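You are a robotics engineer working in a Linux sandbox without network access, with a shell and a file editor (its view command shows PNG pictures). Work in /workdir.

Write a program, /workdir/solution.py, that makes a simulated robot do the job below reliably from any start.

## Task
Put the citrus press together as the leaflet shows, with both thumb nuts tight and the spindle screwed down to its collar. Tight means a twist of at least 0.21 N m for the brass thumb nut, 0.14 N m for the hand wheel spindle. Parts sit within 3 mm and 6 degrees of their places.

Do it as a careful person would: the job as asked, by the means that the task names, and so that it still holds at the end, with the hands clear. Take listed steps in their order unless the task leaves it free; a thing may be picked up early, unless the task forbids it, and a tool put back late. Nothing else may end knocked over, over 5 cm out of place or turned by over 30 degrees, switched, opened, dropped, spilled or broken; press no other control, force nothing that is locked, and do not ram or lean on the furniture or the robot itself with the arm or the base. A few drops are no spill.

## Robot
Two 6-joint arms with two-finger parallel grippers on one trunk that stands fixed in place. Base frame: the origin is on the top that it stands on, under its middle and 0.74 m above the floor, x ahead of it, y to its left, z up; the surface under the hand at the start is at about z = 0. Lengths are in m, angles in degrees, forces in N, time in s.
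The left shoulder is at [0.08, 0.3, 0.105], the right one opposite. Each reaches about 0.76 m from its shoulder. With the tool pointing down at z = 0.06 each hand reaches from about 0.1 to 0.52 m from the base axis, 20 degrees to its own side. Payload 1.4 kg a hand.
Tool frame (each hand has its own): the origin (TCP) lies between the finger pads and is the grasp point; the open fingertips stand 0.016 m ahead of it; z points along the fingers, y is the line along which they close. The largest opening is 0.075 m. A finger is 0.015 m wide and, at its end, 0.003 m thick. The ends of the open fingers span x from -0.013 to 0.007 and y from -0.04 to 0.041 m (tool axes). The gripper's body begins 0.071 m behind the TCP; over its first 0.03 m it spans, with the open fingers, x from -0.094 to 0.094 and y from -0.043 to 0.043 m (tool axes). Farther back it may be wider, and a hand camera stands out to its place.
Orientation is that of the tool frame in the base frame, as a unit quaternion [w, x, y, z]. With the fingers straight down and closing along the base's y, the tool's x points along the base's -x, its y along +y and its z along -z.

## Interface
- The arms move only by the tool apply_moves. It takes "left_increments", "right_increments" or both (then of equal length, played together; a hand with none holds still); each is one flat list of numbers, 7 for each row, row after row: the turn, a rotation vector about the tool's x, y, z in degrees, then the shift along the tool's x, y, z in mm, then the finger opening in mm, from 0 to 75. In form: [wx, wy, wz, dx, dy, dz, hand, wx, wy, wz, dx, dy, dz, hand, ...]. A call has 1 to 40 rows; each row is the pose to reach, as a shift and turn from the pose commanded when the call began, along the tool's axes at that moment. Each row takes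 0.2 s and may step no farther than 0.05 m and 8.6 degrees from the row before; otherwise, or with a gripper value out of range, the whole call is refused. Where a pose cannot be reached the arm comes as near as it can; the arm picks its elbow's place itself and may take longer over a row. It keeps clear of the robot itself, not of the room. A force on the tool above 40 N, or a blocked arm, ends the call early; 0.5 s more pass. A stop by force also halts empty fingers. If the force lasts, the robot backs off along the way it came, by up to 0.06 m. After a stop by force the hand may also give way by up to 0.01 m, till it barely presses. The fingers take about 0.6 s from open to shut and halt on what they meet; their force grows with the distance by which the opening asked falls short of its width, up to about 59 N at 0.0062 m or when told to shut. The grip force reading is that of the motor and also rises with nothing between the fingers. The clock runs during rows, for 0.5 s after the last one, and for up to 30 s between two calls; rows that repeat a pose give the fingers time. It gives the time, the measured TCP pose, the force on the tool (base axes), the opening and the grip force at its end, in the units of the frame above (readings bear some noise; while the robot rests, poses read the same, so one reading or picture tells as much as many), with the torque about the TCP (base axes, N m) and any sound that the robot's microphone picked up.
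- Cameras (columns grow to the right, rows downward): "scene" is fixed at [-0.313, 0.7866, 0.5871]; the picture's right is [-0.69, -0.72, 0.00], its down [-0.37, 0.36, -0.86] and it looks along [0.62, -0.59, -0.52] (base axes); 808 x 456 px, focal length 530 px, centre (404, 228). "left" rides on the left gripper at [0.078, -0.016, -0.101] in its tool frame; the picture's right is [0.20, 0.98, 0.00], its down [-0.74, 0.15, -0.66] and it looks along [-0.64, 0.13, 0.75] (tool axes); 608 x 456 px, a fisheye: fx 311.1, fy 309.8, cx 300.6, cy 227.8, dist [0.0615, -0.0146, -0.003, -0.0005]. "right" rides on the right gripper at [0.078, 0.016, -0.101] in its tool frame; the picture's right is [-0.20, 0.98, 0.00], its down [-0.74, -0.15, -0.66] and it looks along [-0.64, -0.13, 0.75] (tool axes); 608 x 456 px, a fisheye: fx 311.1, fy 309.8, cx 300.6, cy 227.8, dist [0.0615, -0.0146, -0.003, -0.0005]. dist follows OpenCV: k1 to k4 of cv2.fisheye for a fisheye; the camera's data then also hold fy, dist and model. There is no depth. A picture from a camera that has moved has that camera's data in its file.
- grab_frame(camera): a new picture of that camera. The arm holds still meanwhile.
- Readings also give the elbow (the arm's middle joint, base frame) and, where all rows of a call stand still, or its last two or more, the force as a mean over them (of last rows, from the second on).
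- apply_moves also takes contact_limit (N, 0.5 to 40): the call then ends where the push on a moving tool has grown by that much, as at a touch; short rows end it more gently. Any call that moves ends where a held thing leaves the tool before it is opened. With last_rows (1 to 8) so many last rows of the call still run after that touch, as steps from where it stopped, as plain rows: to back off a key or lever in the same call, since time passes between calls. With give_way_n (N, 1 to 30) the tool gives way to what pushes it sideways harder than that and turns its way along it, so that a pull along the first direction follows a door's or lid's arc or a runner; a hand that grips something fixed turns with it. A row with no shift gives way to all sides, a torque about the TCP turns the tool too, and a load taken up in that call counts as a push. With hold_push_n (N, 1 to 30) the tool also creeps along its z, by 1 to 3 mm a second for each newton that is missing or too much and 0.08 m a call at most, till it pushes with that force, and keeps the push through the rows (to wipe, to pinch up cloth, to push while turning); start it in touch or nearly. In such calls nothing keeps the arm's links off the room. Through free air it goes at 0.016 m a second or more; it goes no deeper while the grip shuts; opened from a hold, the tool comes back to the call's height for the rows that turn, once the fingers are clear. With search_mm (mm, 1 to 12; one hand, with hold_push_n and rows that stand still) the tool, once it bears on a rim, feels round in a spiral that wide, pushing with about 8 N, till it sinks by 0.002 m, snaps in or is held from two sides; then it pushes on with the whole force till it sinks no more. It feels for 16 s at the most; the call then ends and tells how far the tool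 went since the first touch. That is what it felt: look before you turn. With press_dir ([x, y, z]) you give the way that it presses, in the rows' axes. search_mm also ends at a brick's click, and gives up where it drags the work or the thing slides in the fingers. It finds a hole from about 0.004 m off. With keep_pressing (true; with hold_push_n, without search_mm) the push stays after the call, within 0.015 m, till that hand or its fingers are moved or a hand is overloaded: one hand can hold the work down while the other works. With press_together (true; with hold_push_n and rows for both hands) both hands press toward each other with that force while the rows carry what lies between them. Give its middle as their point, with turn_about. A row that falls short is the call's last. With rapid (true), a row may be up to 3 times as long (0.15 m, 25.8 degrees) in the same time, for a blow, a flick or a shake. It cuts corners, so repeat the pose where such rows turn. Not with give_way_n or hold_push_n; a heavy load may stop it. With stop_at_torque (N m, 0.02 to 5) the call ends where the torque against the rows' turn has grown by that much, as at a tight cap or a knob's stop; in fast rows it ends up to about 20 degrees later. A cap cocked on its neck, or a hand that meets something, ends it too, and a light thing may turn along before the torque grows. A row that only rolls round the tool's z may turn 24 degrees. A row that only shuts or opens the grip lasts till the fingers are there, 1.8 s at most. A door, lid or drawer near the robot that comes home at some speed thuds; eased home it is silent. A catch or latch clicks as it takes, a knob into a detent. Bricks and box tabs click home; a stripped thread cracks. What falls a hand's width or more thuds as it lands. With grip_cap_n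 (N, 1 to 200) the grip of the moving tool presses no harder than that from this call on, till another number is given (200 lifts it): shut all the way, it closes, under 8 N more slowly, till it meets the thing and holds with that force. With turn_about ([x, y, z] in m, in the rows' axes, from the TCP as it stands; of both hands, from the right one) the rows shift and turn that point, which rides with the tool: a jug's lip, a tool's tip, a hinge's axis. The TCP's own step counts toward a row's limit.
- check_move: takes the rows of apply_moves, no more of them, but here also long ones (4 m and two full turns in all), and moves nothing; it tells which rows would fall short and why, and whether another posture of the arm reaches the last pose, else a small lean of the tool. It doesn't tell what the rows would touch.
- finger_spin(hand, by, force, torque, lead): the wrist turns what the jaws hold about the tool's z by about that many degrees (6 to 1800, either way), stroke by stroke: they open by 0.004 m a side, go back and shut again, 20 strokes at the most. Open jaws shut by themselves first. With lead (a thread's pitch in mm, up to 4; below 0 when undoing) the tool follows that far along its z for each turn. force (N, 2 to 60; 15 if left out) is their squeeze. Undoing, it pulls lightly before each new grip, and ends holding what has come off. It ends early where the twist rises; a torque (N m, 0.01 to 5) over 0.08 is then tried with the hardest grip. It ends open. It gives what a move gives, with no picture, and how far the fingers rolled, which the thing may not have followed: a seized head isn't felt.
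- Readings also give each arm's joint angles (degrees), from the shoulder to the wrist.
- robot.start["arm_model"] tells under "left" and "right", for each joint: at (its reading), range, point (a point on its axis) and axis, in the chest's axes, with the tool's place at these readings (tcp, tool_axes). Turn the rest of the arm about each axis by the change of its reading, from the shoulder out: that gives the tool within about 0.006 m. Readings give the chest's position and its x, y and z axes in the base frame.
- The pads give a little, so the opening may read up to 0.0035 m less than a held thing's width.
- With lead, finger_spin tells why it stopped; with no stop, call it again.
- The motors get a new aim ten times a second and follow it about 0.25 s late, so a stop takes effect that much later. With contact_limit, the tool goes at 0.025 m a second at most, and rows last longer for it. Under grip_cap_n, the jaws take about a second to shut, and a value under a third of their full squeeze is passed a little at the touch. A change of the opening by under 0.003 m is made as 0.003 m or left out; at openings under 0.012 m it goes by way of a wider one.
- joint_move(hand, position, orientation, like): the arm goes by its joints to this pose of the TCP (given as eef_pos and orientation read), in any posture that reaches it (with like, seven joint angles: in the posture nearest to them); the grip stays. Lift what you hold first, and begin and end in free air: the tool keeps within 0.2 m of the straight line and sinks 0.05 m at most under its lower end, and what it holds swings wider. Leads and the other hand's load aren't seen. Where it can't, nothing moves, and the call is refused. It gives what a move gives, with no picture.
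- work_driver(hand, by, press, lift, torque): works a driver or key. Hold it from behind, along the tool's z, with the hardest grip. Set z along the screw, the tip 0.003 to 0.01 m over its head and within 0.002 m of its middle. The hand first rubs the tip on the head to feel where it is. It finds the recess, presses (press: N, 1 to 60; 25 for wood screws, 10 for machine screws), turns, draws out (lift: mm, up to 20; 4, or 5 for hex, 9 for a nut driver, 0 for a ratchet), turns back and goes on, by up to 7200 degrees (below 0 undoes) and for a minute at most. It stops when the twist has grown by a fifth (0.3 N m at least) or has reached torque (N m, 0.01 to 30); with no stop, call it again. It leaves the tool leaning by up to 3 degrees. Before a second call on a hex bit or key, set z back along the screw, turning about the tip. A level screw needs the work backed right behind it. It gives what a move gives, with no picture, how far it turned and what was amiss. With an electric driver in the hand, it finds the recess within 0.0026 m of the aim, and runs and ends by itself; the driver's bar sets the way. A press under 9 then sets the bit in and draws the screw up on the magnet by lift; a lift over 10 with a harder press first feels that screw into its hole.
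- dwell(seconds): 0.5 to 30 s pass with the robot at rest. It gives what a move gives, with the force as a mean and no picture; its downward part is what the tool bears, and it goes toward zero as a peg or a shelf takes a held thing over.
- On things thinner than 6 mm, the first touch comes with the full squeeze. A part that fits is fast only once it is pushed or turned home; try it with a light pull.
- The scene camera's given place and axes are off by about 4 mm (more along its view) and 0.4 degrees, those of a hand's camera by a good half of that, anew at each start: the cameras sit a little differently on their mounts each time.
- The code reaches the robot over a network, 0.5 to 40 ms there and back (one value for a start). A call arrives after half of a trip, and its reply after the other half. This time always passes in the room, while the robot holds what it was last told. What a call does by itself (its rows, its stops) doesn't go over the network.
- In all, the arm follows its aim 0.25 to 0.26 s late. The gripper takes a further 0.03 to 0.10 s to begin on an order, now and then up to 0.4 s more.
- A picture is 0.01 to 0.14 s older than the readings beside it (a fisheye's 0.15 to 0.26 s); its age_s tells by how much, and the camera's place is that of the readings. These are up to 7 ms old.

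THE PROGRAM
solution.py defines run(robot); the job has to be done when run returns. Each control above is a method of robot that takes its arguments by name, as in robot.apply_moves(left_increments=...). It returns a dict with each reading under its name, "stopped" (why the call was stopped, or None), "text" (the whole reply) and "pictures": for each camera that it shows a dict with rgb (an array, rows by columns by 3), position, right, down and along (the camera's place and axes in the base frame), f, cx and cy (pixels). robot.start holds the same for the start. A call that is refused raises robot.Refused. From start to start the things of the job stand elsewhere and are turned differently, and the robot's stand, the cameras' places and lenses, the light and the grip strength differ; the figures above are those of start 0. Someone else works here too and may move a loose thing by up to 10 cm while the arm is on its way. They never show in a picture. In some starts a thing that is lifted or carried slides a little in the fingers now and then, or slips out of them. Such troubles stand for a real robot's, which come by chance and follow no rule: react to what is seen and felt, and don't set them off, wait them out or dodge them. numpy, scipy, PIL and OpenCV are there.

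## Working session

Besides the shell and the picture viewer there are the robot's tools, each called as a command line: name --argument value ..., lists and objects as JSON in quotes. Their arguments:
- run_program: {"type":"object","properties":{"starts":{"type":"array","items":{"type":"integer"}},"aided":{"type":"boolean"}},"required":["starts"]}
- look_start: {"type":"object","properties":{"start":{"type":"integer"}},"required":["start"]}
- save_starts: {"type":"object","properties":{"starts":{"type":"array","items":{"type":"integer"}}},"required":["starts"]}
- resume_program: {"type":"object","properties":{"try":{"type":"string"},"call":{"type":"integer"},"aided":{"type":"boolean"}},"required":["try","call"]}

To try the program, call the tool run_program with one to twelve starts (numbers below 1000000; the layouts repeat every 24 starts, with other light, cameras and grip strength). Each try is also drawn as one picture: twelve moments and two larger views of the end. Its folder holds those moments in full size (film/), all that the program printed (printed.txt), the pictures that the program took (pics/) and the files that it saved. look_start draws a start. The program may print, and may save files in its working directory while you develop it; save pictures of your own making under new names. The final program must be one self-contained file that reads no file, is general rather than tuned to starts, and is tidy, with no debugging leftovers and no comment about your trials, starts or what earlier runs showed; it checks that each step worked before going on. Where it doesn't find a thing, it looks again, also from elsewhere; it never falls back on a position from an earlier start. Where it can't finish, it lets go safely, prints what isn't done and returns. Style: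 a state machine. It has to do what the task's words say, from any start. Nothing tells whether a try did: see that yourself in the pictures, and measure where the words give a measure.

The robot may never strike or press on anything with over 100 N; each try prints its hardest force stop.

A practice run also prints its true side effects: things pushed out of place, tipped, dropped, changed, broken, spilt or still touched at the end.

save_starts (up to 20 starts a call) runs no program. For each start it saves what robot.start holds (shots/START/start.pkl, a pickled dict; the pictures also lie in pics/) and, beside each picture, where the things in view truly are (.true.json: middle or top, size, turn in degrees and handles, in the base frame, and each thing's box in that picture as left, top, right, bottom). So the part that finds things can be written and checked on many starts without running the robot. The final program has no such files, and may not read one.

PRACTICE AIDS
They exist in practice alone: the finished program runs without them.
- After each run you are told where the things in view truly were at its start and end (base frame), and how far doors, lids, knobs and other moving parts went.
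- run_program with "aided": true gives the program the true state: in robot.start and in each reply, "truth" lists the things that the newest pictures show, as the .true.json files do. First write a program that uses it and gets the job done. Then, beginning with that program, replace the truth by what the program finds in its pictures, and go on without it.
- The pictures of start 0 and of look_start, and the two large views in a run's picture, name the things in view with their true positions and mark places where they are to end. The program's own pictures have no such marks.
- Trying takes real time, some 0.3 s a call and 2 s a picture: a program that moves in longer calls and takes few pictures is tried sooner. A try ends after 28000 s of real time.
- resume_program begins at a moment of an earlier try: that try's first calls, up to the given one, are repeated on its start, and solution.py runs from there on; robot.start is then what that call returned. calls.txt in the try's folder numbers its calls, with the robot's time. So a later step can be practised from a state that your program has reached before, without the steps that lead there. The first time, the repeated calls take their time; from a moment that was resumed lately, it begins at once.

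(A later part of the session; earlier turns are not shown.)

run_program --starts '[165,147,154,163,138,140,145,146,150,152]' --aided false

```text
start 165: the program ran to its end; ended at 1754 s after 647 calls; force stops 0; side effects: none; picture: runs/030_start165/film.png
truly, at the start (base frame, m): press base middle [0.283, 0.064, 0.121], turned 93.0 degrees; steel juice cup middle [0.405, 0.038, 0.025], turned -66.0 degrees; yellow pulp sieve middle [0.14, 0.173, 0.013], turned -10.0 degrees; funnel cradle middle [0.224, 0.384, 0.006], turned 41.0 degrees; press funnel middle [0.374, -0.303, 0.022], turned -141.0 degrees; orange reamer cone middle [0.255, -0.335, 0.021], turned -138.0 degrees; press dome middle [0.253, -0.456, 0.029], turned -113.0 degrees; green yoke middle [0.404, 0.239, 0.007], turned 80.0 degrees; long black sleeve middle [0.551, -0.134, 0.055], turned -111.0 degrees; long black sleeve middle [0.532, -0.183, 0.055], turned -111.0 degrees; hand wheel spindle middle [0.344, -0.199, 0.016], turned -14.0 degrees; brass thumb nut middle [0.43, -0.425, 0.008], turned -167.0 degrees; brass thumb nut middle [0.259, -0.088, 0.008], turned -15.0 degrees; beech peg board middle [0.529, -0.192, 0.025], turned -111.0 degrees; leaflet middle [0.585, 0.329, 0.133], turned -91.0 degrees; gold top knob middle [0.42, 0.645, 0.022], turned 90.0 degrees
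truly, at the end (base frame, m): press base middle [0.282, 0.064, 0.121], turned 93.0 degrees; steel juice cup middle [0.282, 0.065, 0.043], turned -131.0 degrees; yellow pulp sieve middle [0.281, 0.064, 0.067], turned -8.0 degrees; funnel cradle middle [0.282, 0.064, 0.118], turned -87.0 degrees; press funnel middle [0.281, 0.063, 0.118], turned -54.0 degrees; orange reamer cone middle [0.281, 0.063, 0.147], turned 1.0 degrees; press dome middle [0.282, 0.065, 0.159], turned -60.0 degrees; green yoke middle [0.282, 0.064, 0.221], turned 93.0 degrees; long black sleeve middle [0.286, -0.008, 0.169], turned -57.0 degrees; long black sleeve middle [0.279, 0.136, 0.169], turned -38.0 degrees; hand wheel spindle middle [0.282, 0.064, 0.229], turned 148.0 degrees; brass thumb nut middle [0.286, -0.008, 0.236], turned -37.0 degrees; brass thumb nut middle [0.279, 0.136, 0.236], turned -48.0 degrees; blue tasting glass middle [0.23, 0.675, 0.033], turned 90.0 degrees
check: the dome does not sit as it should
The press is put together.

start 147: the program ran to its end; ended at 1701 s after 622 calls; force stops 0; side effects: none; picture: runs/030_start147/film.png
truly, at the start (base frame, m): press base middle [0.324, -0.065, 0.121], turned 95.0 degrees; yellow pulp sieve middle [0.168, 0.095, 0.013], turned -14.0 degrees; funnel cradle middle [0.291, 0.157, 0.006], turned -99.0 degrees; press funnel middle [0.165, -0.193, 0.022], turned 168.0 degrees; orange reamer cone middle [0.375, -0.276, 0.021], turned -68.0 degrees; press dome middle [0.214, -0.526, 0.029], turned 4.0 degrees; green yoke middle [0.439, 0.122, 0.007], turned 88.0 degrees; long black sleeve middle [0.482, -0.326, 0.055], turned -98.0 degrees; long black sleeve middle [0.474, -0.378, 0.055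], turned -98.0 degrees; hand wheel spindle middle [0.534, -0.496, 0.016], turned -6.0 degrees; brass thumb nut middle [0.339, -0.471, 0.008], turned -29.0 degrees; brass thumb nut middle [0.518, -0.157, 0.008], turned 140.0 degrees; beech peg board middle [0.473, -0.388, 0.025], turned -98.0 degrees; leaflet middle [0.589, 0.17, 0.133], turned -90.0 degrees; gold top knob middle [0.42, 0.545, 0.022], turned 90.0 degrees; green tasting glass middle [0.33, 0.575, 0.033], turned 90.0 degrees
truly, at the end (base frame, m): press base middle [0.324, -0.065, 0.121], turned 95.0 degrees; steel juice cup middle [0.324, -0.065, 0.043], turned -120.0 degrees; yellow pulp sieve middle [0.324, -0.065, 0.067], turned -69.0 degrees; funnel cradle middle [0.324, -0.065, 0.118], turned -85.0 degrees; press funnel middle [0.324, -0.065, 0.118], turned -139.0 degrees; press dome middle [0.322, -0.065, 0.159], turned 106.0 degrees; green yoke middle [0.323, -0.065, 0.221], turned 95.0 degrees; long black sleeve middle [0.317, 0.006, 0.169], turned -10.0 degrees; long black sleeve middle [0.329, -0.137, 0.169], turned -18.0 degrees; hand wheel spindle middle [0.323, -0.065, 0.229], turned -153.0 degrees; brass thumb nut middle [0.318, 0.007, 0.236], turned 4.0 degrees; brass thumb nut middle [0.33, -0.137, 0.236], turned 161.0 degrees; blue tasting glass middle [0.23, 0.575, 0.033], turned 90.0 degrees; green tasting glass middle [0.23, 0.67, 0.033], turned 90.0 degrees
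check: the cup does not sit as it should
The press is put together.

start 154: the program ran to its end; ended at 1728 s after 631 calls; force stops 0; side effects: none; picture: runs/030_start154/film.png
truly, at the start (base frame, m): press base middle [0.344, -0.13, 0.121], turned 74.0 degrees; steel juice cup middle [0.13, -0.037, 0.025], turned 138.0 degrees; yellow pulp sieve middle [0.159, 0.135, 0.013], turned -31.0 degrees; funnel cradle middle [0.344, 0.173, 0.006], turned -83.0 degrees; press funnel middle [0.126, -0.42, 0.022], turned 63.0 degrees; orange reamer cone middle [0.421, -0.51, 0.021], turned 150.0 degrees; press dome middle [0.245, -0.521, 0.029], turned 122.0 degrees; green yoke middle [0.429, 0.104, 0.007], turned -88.0 degrees; long black sleeve middle [0.414, -0.298, 0.055], turned -106.0 degrees; long black sleeve middle [0.4, -0.348, 0.055], turned -106.0 degrees; hand wheel spindle middle [0.477, -0.277, 0.016], turned -136.0 degrees; brass thumb nut middle [0.295, -0.301, 0.008], turned 163.0 degrees; brass thumb nut middle [0.217, -0.349, 0.008], turned 115.0 degrees; beech peg board middle [0.397, -0.358, 0.025], turned -106.0 degrees; leaflet middle [0.579, 0.132, 0.133], turned -95.0 degrees; gold top knob middle [0.42, 0.545, 0.022], turned 90.0 degrees
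truly, at the end (base frame, m): press base middle [0.343, -0.13, 0.121], turned 74.0 degrees; steel juice cup middle [0.344, -0.131, 0.043], turned 152.0 degrees; yellow pulp sieve middle [0.344, -0.13, 0.067], turned -130.0 degrees; funnel cradle middle [0.343, -0.129, 0.118], turned -106.0 degrees; press funnel middle [0.343, -0.13, 0.118], turned 157.0 degrees; press dome middle [0.344, -0.128, 0.159], turned -142.0 degrees; green yoke middle [0.343, -0.129, 0.221], turned -106.0 degrees; long black sleeve middle [0.364, -0.061, 0.169], turned -54.0 degrees; long black sleeve middle [0.323, -0.199, 0.169], turned -46.0 degrees; hand wheel spindle middle [0.343, -0.129, 0.229], turned -121.0 degrees; brass thumb nut middle [0.363, -0.061, 0.236], turned 151.0 degrees; brass thumb nut middle [0.323, -0.199, 0.236], turned -138.0 degrees; blue tasting glass middle [0.23, 0.575, 0.033], turned 90.0 degrees; green tasting glass middle [0.23, 0.67, 0.033], turned 90.0 degrees
Looking again for the sieve.
The press is put together.

start 163: the program ran to its end; ended at 1744 s after 658 calls; force stops 0; side effects: none; picture: runs/030_start163/film.png
truly, at the start (base frame, m): press base middle [0.392, -0.045, 0.121], turned -164.0 degrees; yellow pulp sieve middle [0.206, 0.091, 0.013], turned -112.0 degrees; funnel cradle middle [0.32, 0.284, 0.006], turned -93.0 degrees; press funnel middle [0.168, -0.057, 0.022], turned -2.0 degrees; orange reamer cone middle [0.14, -0.166, 0.021], turned 8.0 degrees; press dome middle [0.318, -0.209, 0.029], turned -71.0 degrees; green yoke middle [0.401, 0.204, 0.007], turned -91.0 degrees; long black sleeve middle [0.408, -0.235, 0.055], turned -93.0 degrees; long black sleeve middle [0.405, -0.287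, 0.055], turned -93.0 degrees; hand wheel spindle middle [0.212, -0.309, 0.016], turned 174.0 degrees; brass thumb nut middle [0.228, -0.142, 0.008], turned 8.0 degrees; brass thumb nut middle [0.506, -0.165, 0.008], turned -38.0 degrees; beech peg board middle [0.405, -0.297, 0.025], turned -93.0 degrees; leaflet middle [0.553, 0.286, 0.133], turned -85.0 degrees; gold top knob middle [0.42, 0.645, 0.022], turned 90.0 degrees; green tasting glass middle [0.33, 0.675, 0.033], turned 90.0 degrees
truly, at the end (base frame, m): press base middle [0.392, -0.045, 0.121], turned -164.0 degrees; steel juice cup middle [0.393, -0.044, 0.043], turned 3.0 degrees; yellow pulp sieve middle [0.392, -0.045, 0.067], turned -5.0 degrees; funnel cradle middle [0.393, -0.045, 0.118], turned -164.0 degrees; press funnel middle [0.392, -0.045, 0.118], turned -90.0 degrees; press dome middle [0.391, -0.044, 0.159], turned -69.0 degrees; green yoke middle [0.392, -0.045, 0.221], turned -164.0 degrees; long black sleeve middle [0.323, -0.065, 0.169], turned -67.0 degrees; long black sleeve middle [0.461, -0.026, 0.169], turned -67.0 degrees; hand wheel spindle middle [0.392, -0.045, 0.229], turned -118.0 degrees; brass thumb nut middle [0.462, -0.026, 0.236], turned 36.0 degrees; brass thumb nut middle [0.323, -0.065, 0.236], turned 9.0 degrees
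grasp: the left arm was stopped (stopped in row 5 (left hand): the held thing left the tool; the commanded pose is now the measured one)
Looking again for the cradle.
line_up: the right arm cannot reach there
The press is put together.

start 138: the program ran to its end; ended at 1954 s after 727 calls; force stops 0; side effects: none; picture: runs/030_start138/film.png
truly, at the start (base frame, m): press base middle [0.225, 0.169, 0.121], turned -178.0 degrees; steel juice cup middle [0.51, 0.209, 0.025], turned 90.0 degrees; yellow pulp sieve middle [0.407, 0.272, 0.013], turned -19.0 degrees; funnel cradle middle [0.231, 0.45, 0.006], turned -65.0 degrees; press funnel middle [0.175, -0.004, 0.022], turned -88.0 degrees; orange reamer cone middle [0.213, -0.162, 0.021], turned -98.0 degrees; press dome middle [0.329, -0.151, 0.029], turned -175.0 degrees; green yoke middle [0.408, 0.485, 0.007], turned -93.0 degrees; long black sleeve middle [0.464, 0.001, 0.055], turned -103.0 degrees; long black sleeve middle [0.452, -0.05, 0.055], turned -103.0 degrees; hand wheel spindle middle [0.496, -0.107, 0.021], turned 180.0 degrees; brass thumb nut middle [0.288, -0.239, 0.008], turned 176.0 degrees; brass thumb nut middle [0.339, 0.012, 0.008], turned -20.0 degrees; beech peg board middle [0.449, -0.06, 0.025], turned -103.0 degrees; leaflet middle [0.58, 0.479, 0.133], turned -94.0 degrees
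truly, at the end (base frame, m): press base middle [0.225, 0.169, 0.121], turned -178.0 degrees; steel juice cup middle [0.225, 0.169, 0.043], turned -57.0 degrees; yellow pulp sieve middle [0.224, 0.169, 0.067], turned -100.0 degrees; funnel cradle middle [0.225, 0.169, 0.118], turned -178.0 degrees; press funnel middle [0.225, 0.169, 0.118], turned -79.0 degrees; press dome middle [0.225, 0.169, 0.159], turned 179.0 degrees; green yoke middle [0.225, 0.168, 0.221], turned -178.0 degrees; long black sleeve middle [0.153, 0.165, 0.169], turned -14.0 degrees; long black sleeve middle [0.296, 0.172, 0.169], turned -110.0 degrees; hand wheel spindle middle [0.225, 0.168, 0.229], turned -103.0 degrees; brass thumb nut middle [0.153, 0.166, 0.236], turned 92.0 degrees; brass thumb nut middle [0.297, 0.172, 0.236], turned -32.0 degrees
lower: the nut does not go down
lower: the nut does not go down
lower: the nut does not go down
reach: there is no room for the hand at the spindle
The press is put together.

start 140: the program ran to its end; ended at 1792 s after 625 calls; force stops 0; side effects: none; picture: runs/030_start140/film.png
truly, at the start (base frame, m): press base middle [0.315, 0.271, 0.121], turned -90.0 degrees; steel juice cup middle [0.293, 0.553, 0.025], turned 171.0 degrees; yellow pulp sieve middle [0.16, 0.27, 0.013], turned 11.0 degrees; funnel cradle middle [0.074, 0.508, 0.006], turned -13.0 degrees; press funnel middle [0.14, 0.124, 0.022], turned -175.0 degrees; orange reamer cone middle [0.36, -0.176, 0.021], turned 28.0 degrees; press dome middle [0.354, -0.081, 0.029], turned -87.0 degrees; green yoke middle [0.44, 0.458, 0.007], turned 85.0 degrees; long black sleeve middle [0.497, 0.166, 0.055], turned -109.0 degrees; long black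 sleeve middle [0.48, 0.117, 0.055], turned -109.0 degrees; hand wheel spindle middle [0.335, 0.063, 0.016], turned -81.0 degrees; brass thumb nut middle [0.234, 0.02, 0.008], turned 0.0 degrees; brass thumb nut middle [0.439, 0.286, 0.008], turned -71.0 degrees; beech peg board middle [0.476, 0.107, 0.025], turned -109.0 degrees; leaflet middle [0.596, 0.565, 0.133], turned -89.0 degrees
truly, at the end (base frame, m): press base middle [0.315, 0.271, 0.121], turned -90.0 degrees; steel juice cup middle [0.315, 0.271, 0.043], turned 133.0 degrees; yellow pulp sieve middle [0.316, 0.27, 0.067], turned 4.0 degrees; funnel cradle middle [0.314, 0.271, 0.118], turned -90.0 degrees; press funnel middle [0.314, 0.271, 0.118], turned 168.0 degrees; orange reamer cone middle [0.314, 0.272, 0.147], turned 58.0 degrees; press dome middle [0.315, 0.27, 0.159], turned -64.0 degrees; green yoke middle [0.315, 0.271, 0.221], turned 90.0 degrees; long black sleeve middle [0.314, 0.199, 0.169], turned -150.0 degrees; long black sleeve middle [0.314, 0.343, 0.169], turned -98.0 degrees; hand wheel spindle middle [0.315, 0.271, 0.229], turned -82.0 degrees; brass thumb nut middle [0.315, 0.343, 0.236], turned 75.0 degrees; brass thumb nut middle [0.315, 0.199, 0.236], turned 1.0 degrees
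lower: the cradle does not go down
The press is put together.

start 145: the program ran to its end; ended at 1764 s after 640 calls; force stops 0; side effects: none; picture: runs/030_start145/film.png
truly, at the start (base frame, m): press base middle [0.434, 0.142, 0.121], turned -13.0 degrees; steel juice cup middle [0.218, 0.3, 0.025], turned 153.0 degrees; yellow pulp sieve middle [0.155, 0.162, 0.013], turned -33.0 degrees; funnel cradle middle [0.335, 0.364, 0.006], turned 79.0 degrees; press funnel middle [0.272, 0.2, 0.022], turned 7.0 degrees; orange reamer cone middle [0.193, 0.061, 0.021], turned 148.0 degrees; press dome middle [0.28, -0.277, 0.029], turned 61.0 degrees; green yoke middle [0.434, 0.544, 0.007], turned -92.0 degrees; long black sleeve middle [0.488, -0.038, 0.055], turned -108.0 degrees; long black sleeve middle [0.472, -0.088, 0.055], turned -108.0 degrees; hand wheel spindle middle [0.315, 0.01, 0.016], turned -124.0 degrees; brass thumb nut middle [0.327, -0.115, 0.008], turned 162.0 degrees; brass thumb nut middle [0.087, 0.001, 0.008], turned 86.0 degrees; beech peg board middle [0.469, -0.097, 0.025], turned -108.0 degrees; leaflet middle [0.587, 0.456, 0.133], turned -91.0 degrees
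truly, at the end (base frame, m): press base middle [0.434, 0.142, 0.121], turned -13.0 degrees; steel juice cup middle [0.434, 0.141, 0.043], turned 113.0 degrees; yellow pulp sieve middle [0.434, 0.142, 0.067], turned 142.0 degrees; funnel cradle middle [0.433, 0.142, 0.118], turned -14.0 degrees; press funnel middle [0.434, 0.142, 0.118], turned 56.0 degrees; press dome middle [0.434, 0.142, 0.159], turned 159.0 degrees; green yoke middle [0.434, 0.141, 0.221], turned 166.0 degrees; long black sleeve middle [0.504, 0.126, 0.169], turned -48.0 degrees; long black sleeve middle [0.364, 0.158, 0.169], turned -104.0 degrees; hand wheel spindle middle [0.434, 0.141, 0.229], turned -102.0 degrees; brass thumb nut middle [0.364, 0.159, 0.236], turned 155.0 degrees; brass thumb nut middle [0.504, 0.125, 0.236], turned -166.0 degrees
Looking again for the sieve.
The press is put together.

start 146: the program ran to its end; ended at 1652 s after 571 calls; force stops 0; side effects: none; picture: runs/030_start146/film.png
truly, at the start (base frame, m): press base middle [0.246, 0.007, 0.121], turned -180.0 degrees; steel juice cup middle [0.187, 0.243, 0.025], turned -99.0 degrees; yellow pulp sieve middle [0.201, 0.368, 0.013], turned 15.0 degrees; funnel cradle middle [0.32, 0.323, 0.006], turned -88.0 degrees; press funnel middle [0.292, -0.126, 0.022], turned -63.0 degrees; orange reamer cone middle [0.014, -0.126, 0.021], turned 92.0 degrees; press dome middle [0.247, -0.274, 0.029], turned 121.0 degrees; green yoke middle [0.426, 0.382, 0.007], turned 97.0 degrees; long black sleeve middle [0.404, -0.034, 0.055], turned -95.0 degrees; long black sleeve middle [0.4, -0.086, 0.055], turned -95.0 degrees; hand wheel spindle middle [0.463, 0.098, 0.016], turned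 85.0 degrees; brass thumb nut middle [0.269, 0.105, 0.008], turned -91.0 degrees; brass thumb nut middle [0.498, 0.0, 0.008], turned 57.0 degrees; leaflet middle [0.569, 0.351, 0.133], turned -91.0 degrees; beech peg board middle [0.399, -0.096, 0.025], turned -95.0 degrees
truly, at the end (base frame, m): press base middle [0.246, 0.007, 0.121], turned -180.0 degrees; steel juice cup middle [0.245, 0.007, 0.043], turned -91.0 degrees; yellow pulp sieve middle [0.247, 0.007, 0.067], turned -111.0 degrees; funnel cradle middle [0.247, 0.006, 0.118], turned -180.0 degrees; press funnel middle [0.246, 0.007, 0.118], turned -53.0 degrees; press dome middle [0.247, 0.007, 0.159], turned -148.0 degrees; green yoke middle [0.246, 0.008, 0.221], turned 0.0 degrees; long black sleeve middle [0.175, 0.007, 0.169], turned -61.0 degrees; long black sleeve middle [0.318, 0.008, 0.169], turned -150.0 degrees; hand wheel spindle middle [0.246, 0.008, 0.229], turned 164.0 degrees; brass thumb nut middle [0.318, 0.007, 0.236], turned -28.0 degrees; brass thumb nut middle [0.174, 0.007, 0.236], turned 52.0 degrees
The press is put together.

start 150: the program ran to its end; ended at 1835 s after 660 calls; force stops 0; side effects: none; picture: runs/030_start150/film.png
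truly, at the start (base frame, m): press base middle [0.317, 0.231, 0.121], turned -104.0 degrees; steel juice cup middle [0.174, 0.331, 0.025], turned -154.0 degrees; yellow pulp sieve middle [0.137, 0.448, 0.013], turned 107.0 degrees; funnel cradle middle [0.33, 0.44, 0.006], turned -90.0 degrees; press funnel middle [0.143, 0.008, 0.022], turned 20.0 degrees; orange reamer cone middle [0.072, -0.097, 0.021], turned -83.0 degrees; press dome middle [0.299, 0.049, 0.029], turned -80.0 degrees; green yoke middle [0.41, 0.471, 0.007], turned -87.0 degrees; long black sleeve middle [0.539, 0.076, 0.055], turned -119.0 degrees; long black sleeve middle [0.514, 0.03, 0.055], turned -119.0 degrees; hand wheel spindle middle [0.328, -0.26, 0.016], turned -60.0 degrees; brass thumb nut middle [0.293, -0.138, 0.008], turned -54.0 degrees; brass thumb nut middle [0.491, 0.163, 0.008], turned -151.0 degrees; leaflet middle [0.564, 0.422, 0.133], turned -93.0 degrees; beech peg board middle [0.509, 0.022, 0.025], turned -119.0 degrees
truly, at the end (base frame, m): press base middle [0.317, 0.231, 0.121], turned -104.0 degrees; steel juice cup middle [0.317, 0.231, 0.043], turned -21.0 degrees; yellow pulp sieve middle [0.318, 0.231, 0.067], turned 7.0 degrees; funnel cradle middle [0.316, 0.231, 0.118], turned -105.0 degrees; press funnel middle [0.317, 0.232, 0.118], turned 93.0 degrees; press dome middle [0.315, 0.231, 0.159], turned -94.0 degrees; green yoke middle [0.317, 0.231, 0.221], turned 75.0 degrees; long black sleeve middle [0.298, 0.161, 0.169], turned -140.0 degrees; long black sleeve middle [0.335, 0.301, 0.169], turned -105.0 degrees; hand wheel spindle middle [0.317, 0.231, 0.229], turned -62.0 degrees; brass thumb nut middle [0.335, 0.301, 0.236], turned -30.0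 degrees; brass thumb nut middle [0.299, 0.161, 0.236], turned 135.0 degrees
deliver: the left arm was stopped (stopped in row 12 (left hand): the held thing left the tool; the commanded pose is now the measured one)
Looking again for the cup.
Looking again for the sieve.
The press is put together.

start 152: the program ran to its end; ended at 1717 s after 589 calls; force stops 0; side effects: none; picture: runs/030_start152/film.png
truly, at the start (base frame, m): press base middle [0.372, 0.182, 0.121], turned -90.0 degrees; steel juice cup middle [0.27, 0.344, 0.025], turned -161.0 degrees; funnel cradle middle [0.096, 0.498, 0.006], turned -5.0 degrees; press funnel middle [0.23, 0.229, 0.022], turned -123.0 degrees; orange reamer cone middle [0.243, -0.113, 0.021], turned 74.0 degrees; press dome middle [0.356, -0.257, 0.029], turned -106.0 degrees; green yoke middle [0.387, 0.492, 0.007], turned -82.0 degrees; long black sleeve middle [0.457, 0.029, 0.055], turned -94.0 degrees; long black sleeve middle [0.453, -0.023, 0.055], turned -94.0 degrees; hand wheel spindle middle [0.515, -0.017, 0.015], turned -174.0 degrees; brass thumb nut middle [0.179, 0.023, 0.008], turned -18.0 degrees; brass thumb nut middle [0.257, -0.031, 0.008], turned -173.0 degrees; leaflet middle [0.561, 0.502, 0.133], turned -88.0 degrees; beech peg board middle [0.452, -0.032, 0.025], turned -94.0 degrees
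truly, at the end (base frame, m): press base middle [0.372, 0.182, 0.121], turned -90.0 degrees; steel juice cup middle [0.372, 0.181, 0.043], turned -124.0 degrees; yellow pulp sieve middle [0.371, 0.182, 0.067], turned 18.0 degrees; funnel cradle middle [0.372, 0.182, 0.118], turned -90.0 degrees; press funnel middle [0.372, 0.182, 0.118], turned -178.0 degrees; press dome middle [0.372, 0.182, 0.159], turned -1.0 degrees; green yoke middle [0.371, 0.182, 0.221], turned -90.0 degrees; long black sleeve middle [0.37, 0.11, 0.169], turned -30.0 degrees; long black sleeve middle [0.372, 0.254, 0.169], turned -112.0 degrees; hand wheel spindle middle [0.371, 0.182, 0.229], turned -135.0 degrees; brass thumb nut middle [0.371, 0.11, 0.236], turned 71.0 degrees; brass thumb nut middle [0.372, 0.254, 0.236], turned -174.0 degrees
The press is put together.
```

```bash
cd /workdir; cmp solution.py runs/030_start152/solution.py && echo "solution.py = tested version"; grep -nE "dbg|truth|pickle|imread|np\.load|[^._a-z]open\(" solution.py; timeout 40 python3 - <<'E'
import cv2,numpy as np
ims=[]
for s in (165,147,154,163,138,140,145,146,150,152):
    im=cv2.imread(f'/workdir/runs/030_start{s}/film.png')[600:,:640]
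    ims.append(cv2.putText(cv2.resize(im,(560,350)),str(s),(5,25),0,.8,(0,255,255),2))
ims+=[np.zeros_like(ims[0])]*2
cv2.imwrite('/tmp/ends.png',np.vstack([np.hstack(ims[i:i+3]) for i in range(0,12,3)]))
E
```

```text
solution.py = tested version
1803:    def open(self, arm, opening, hanging=False):
```

View /tmp/ends.png

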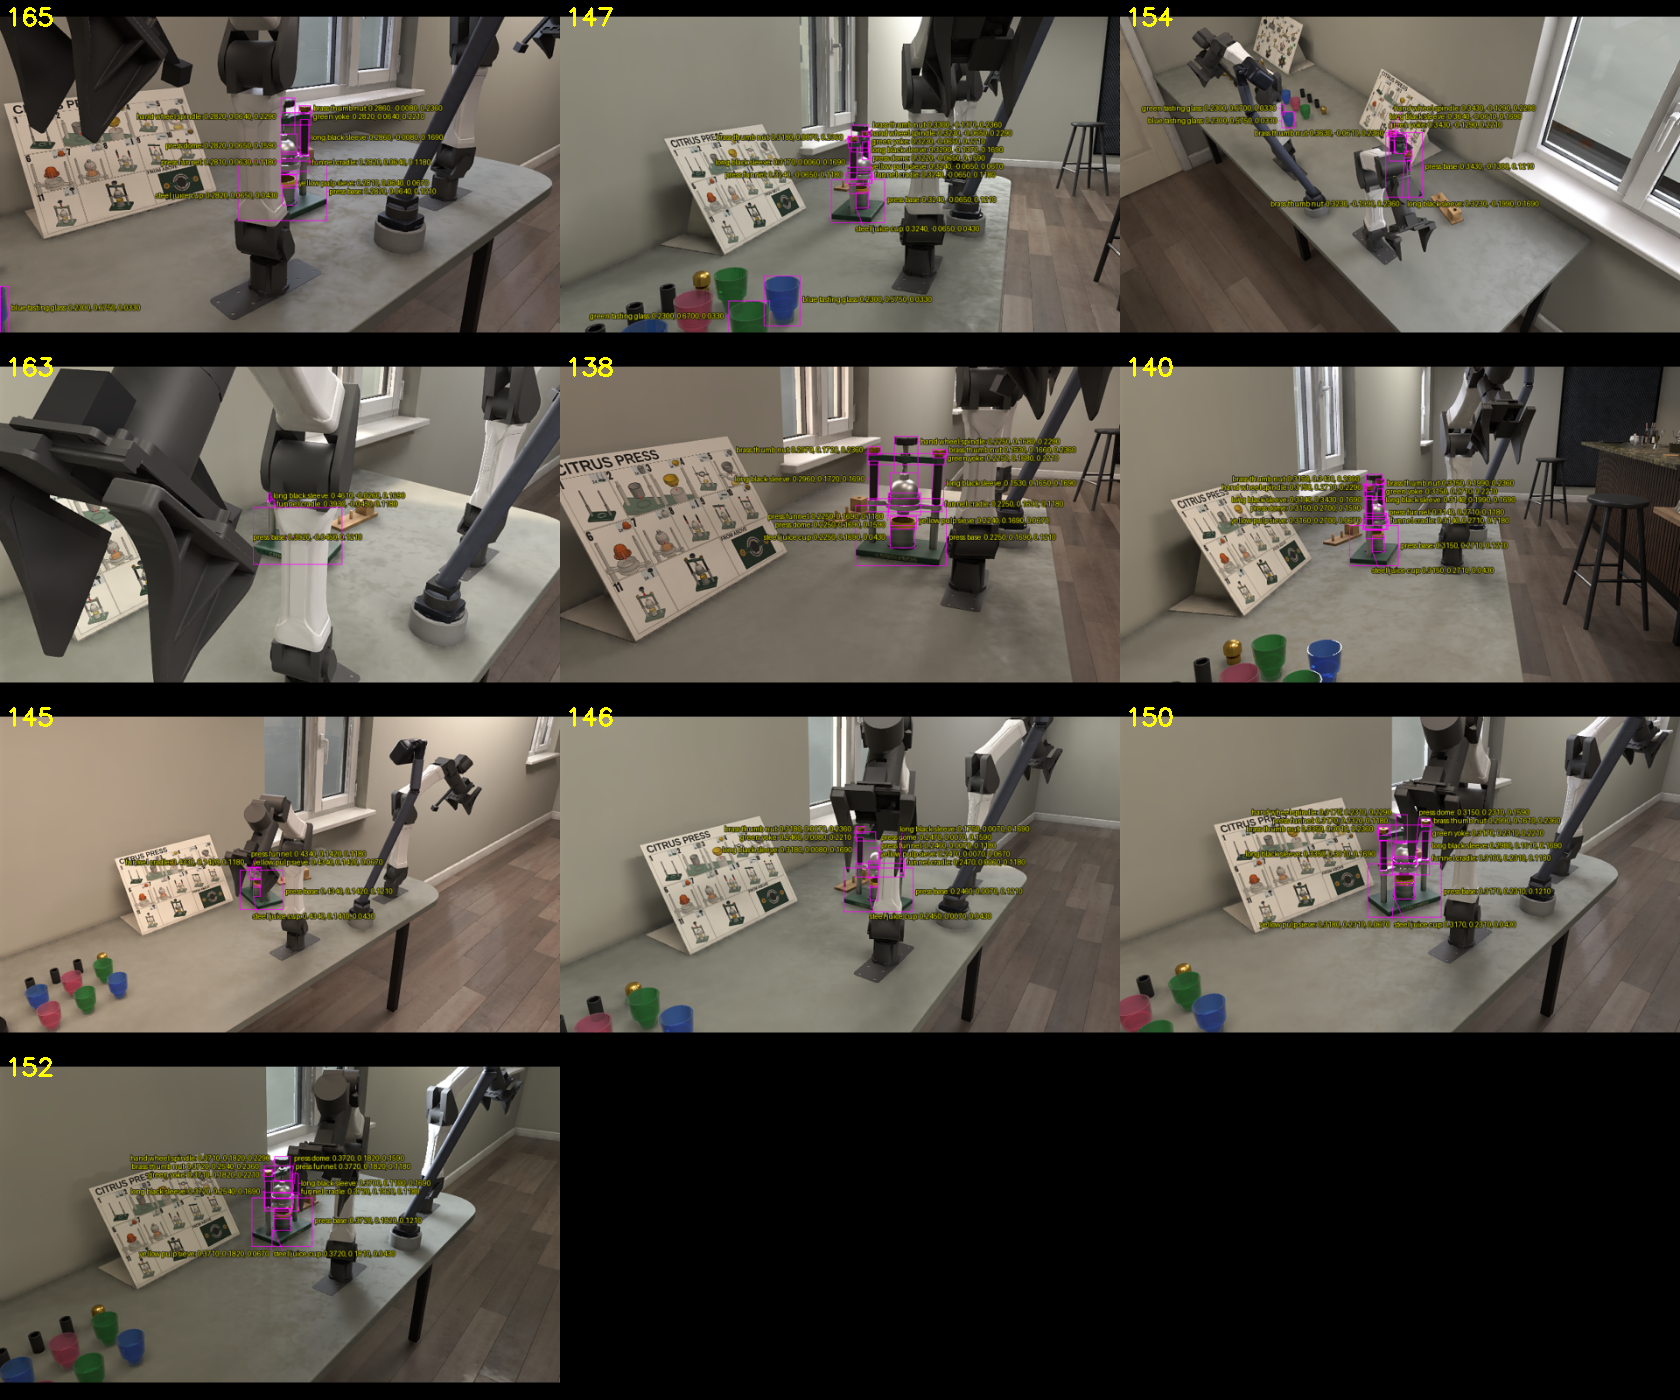

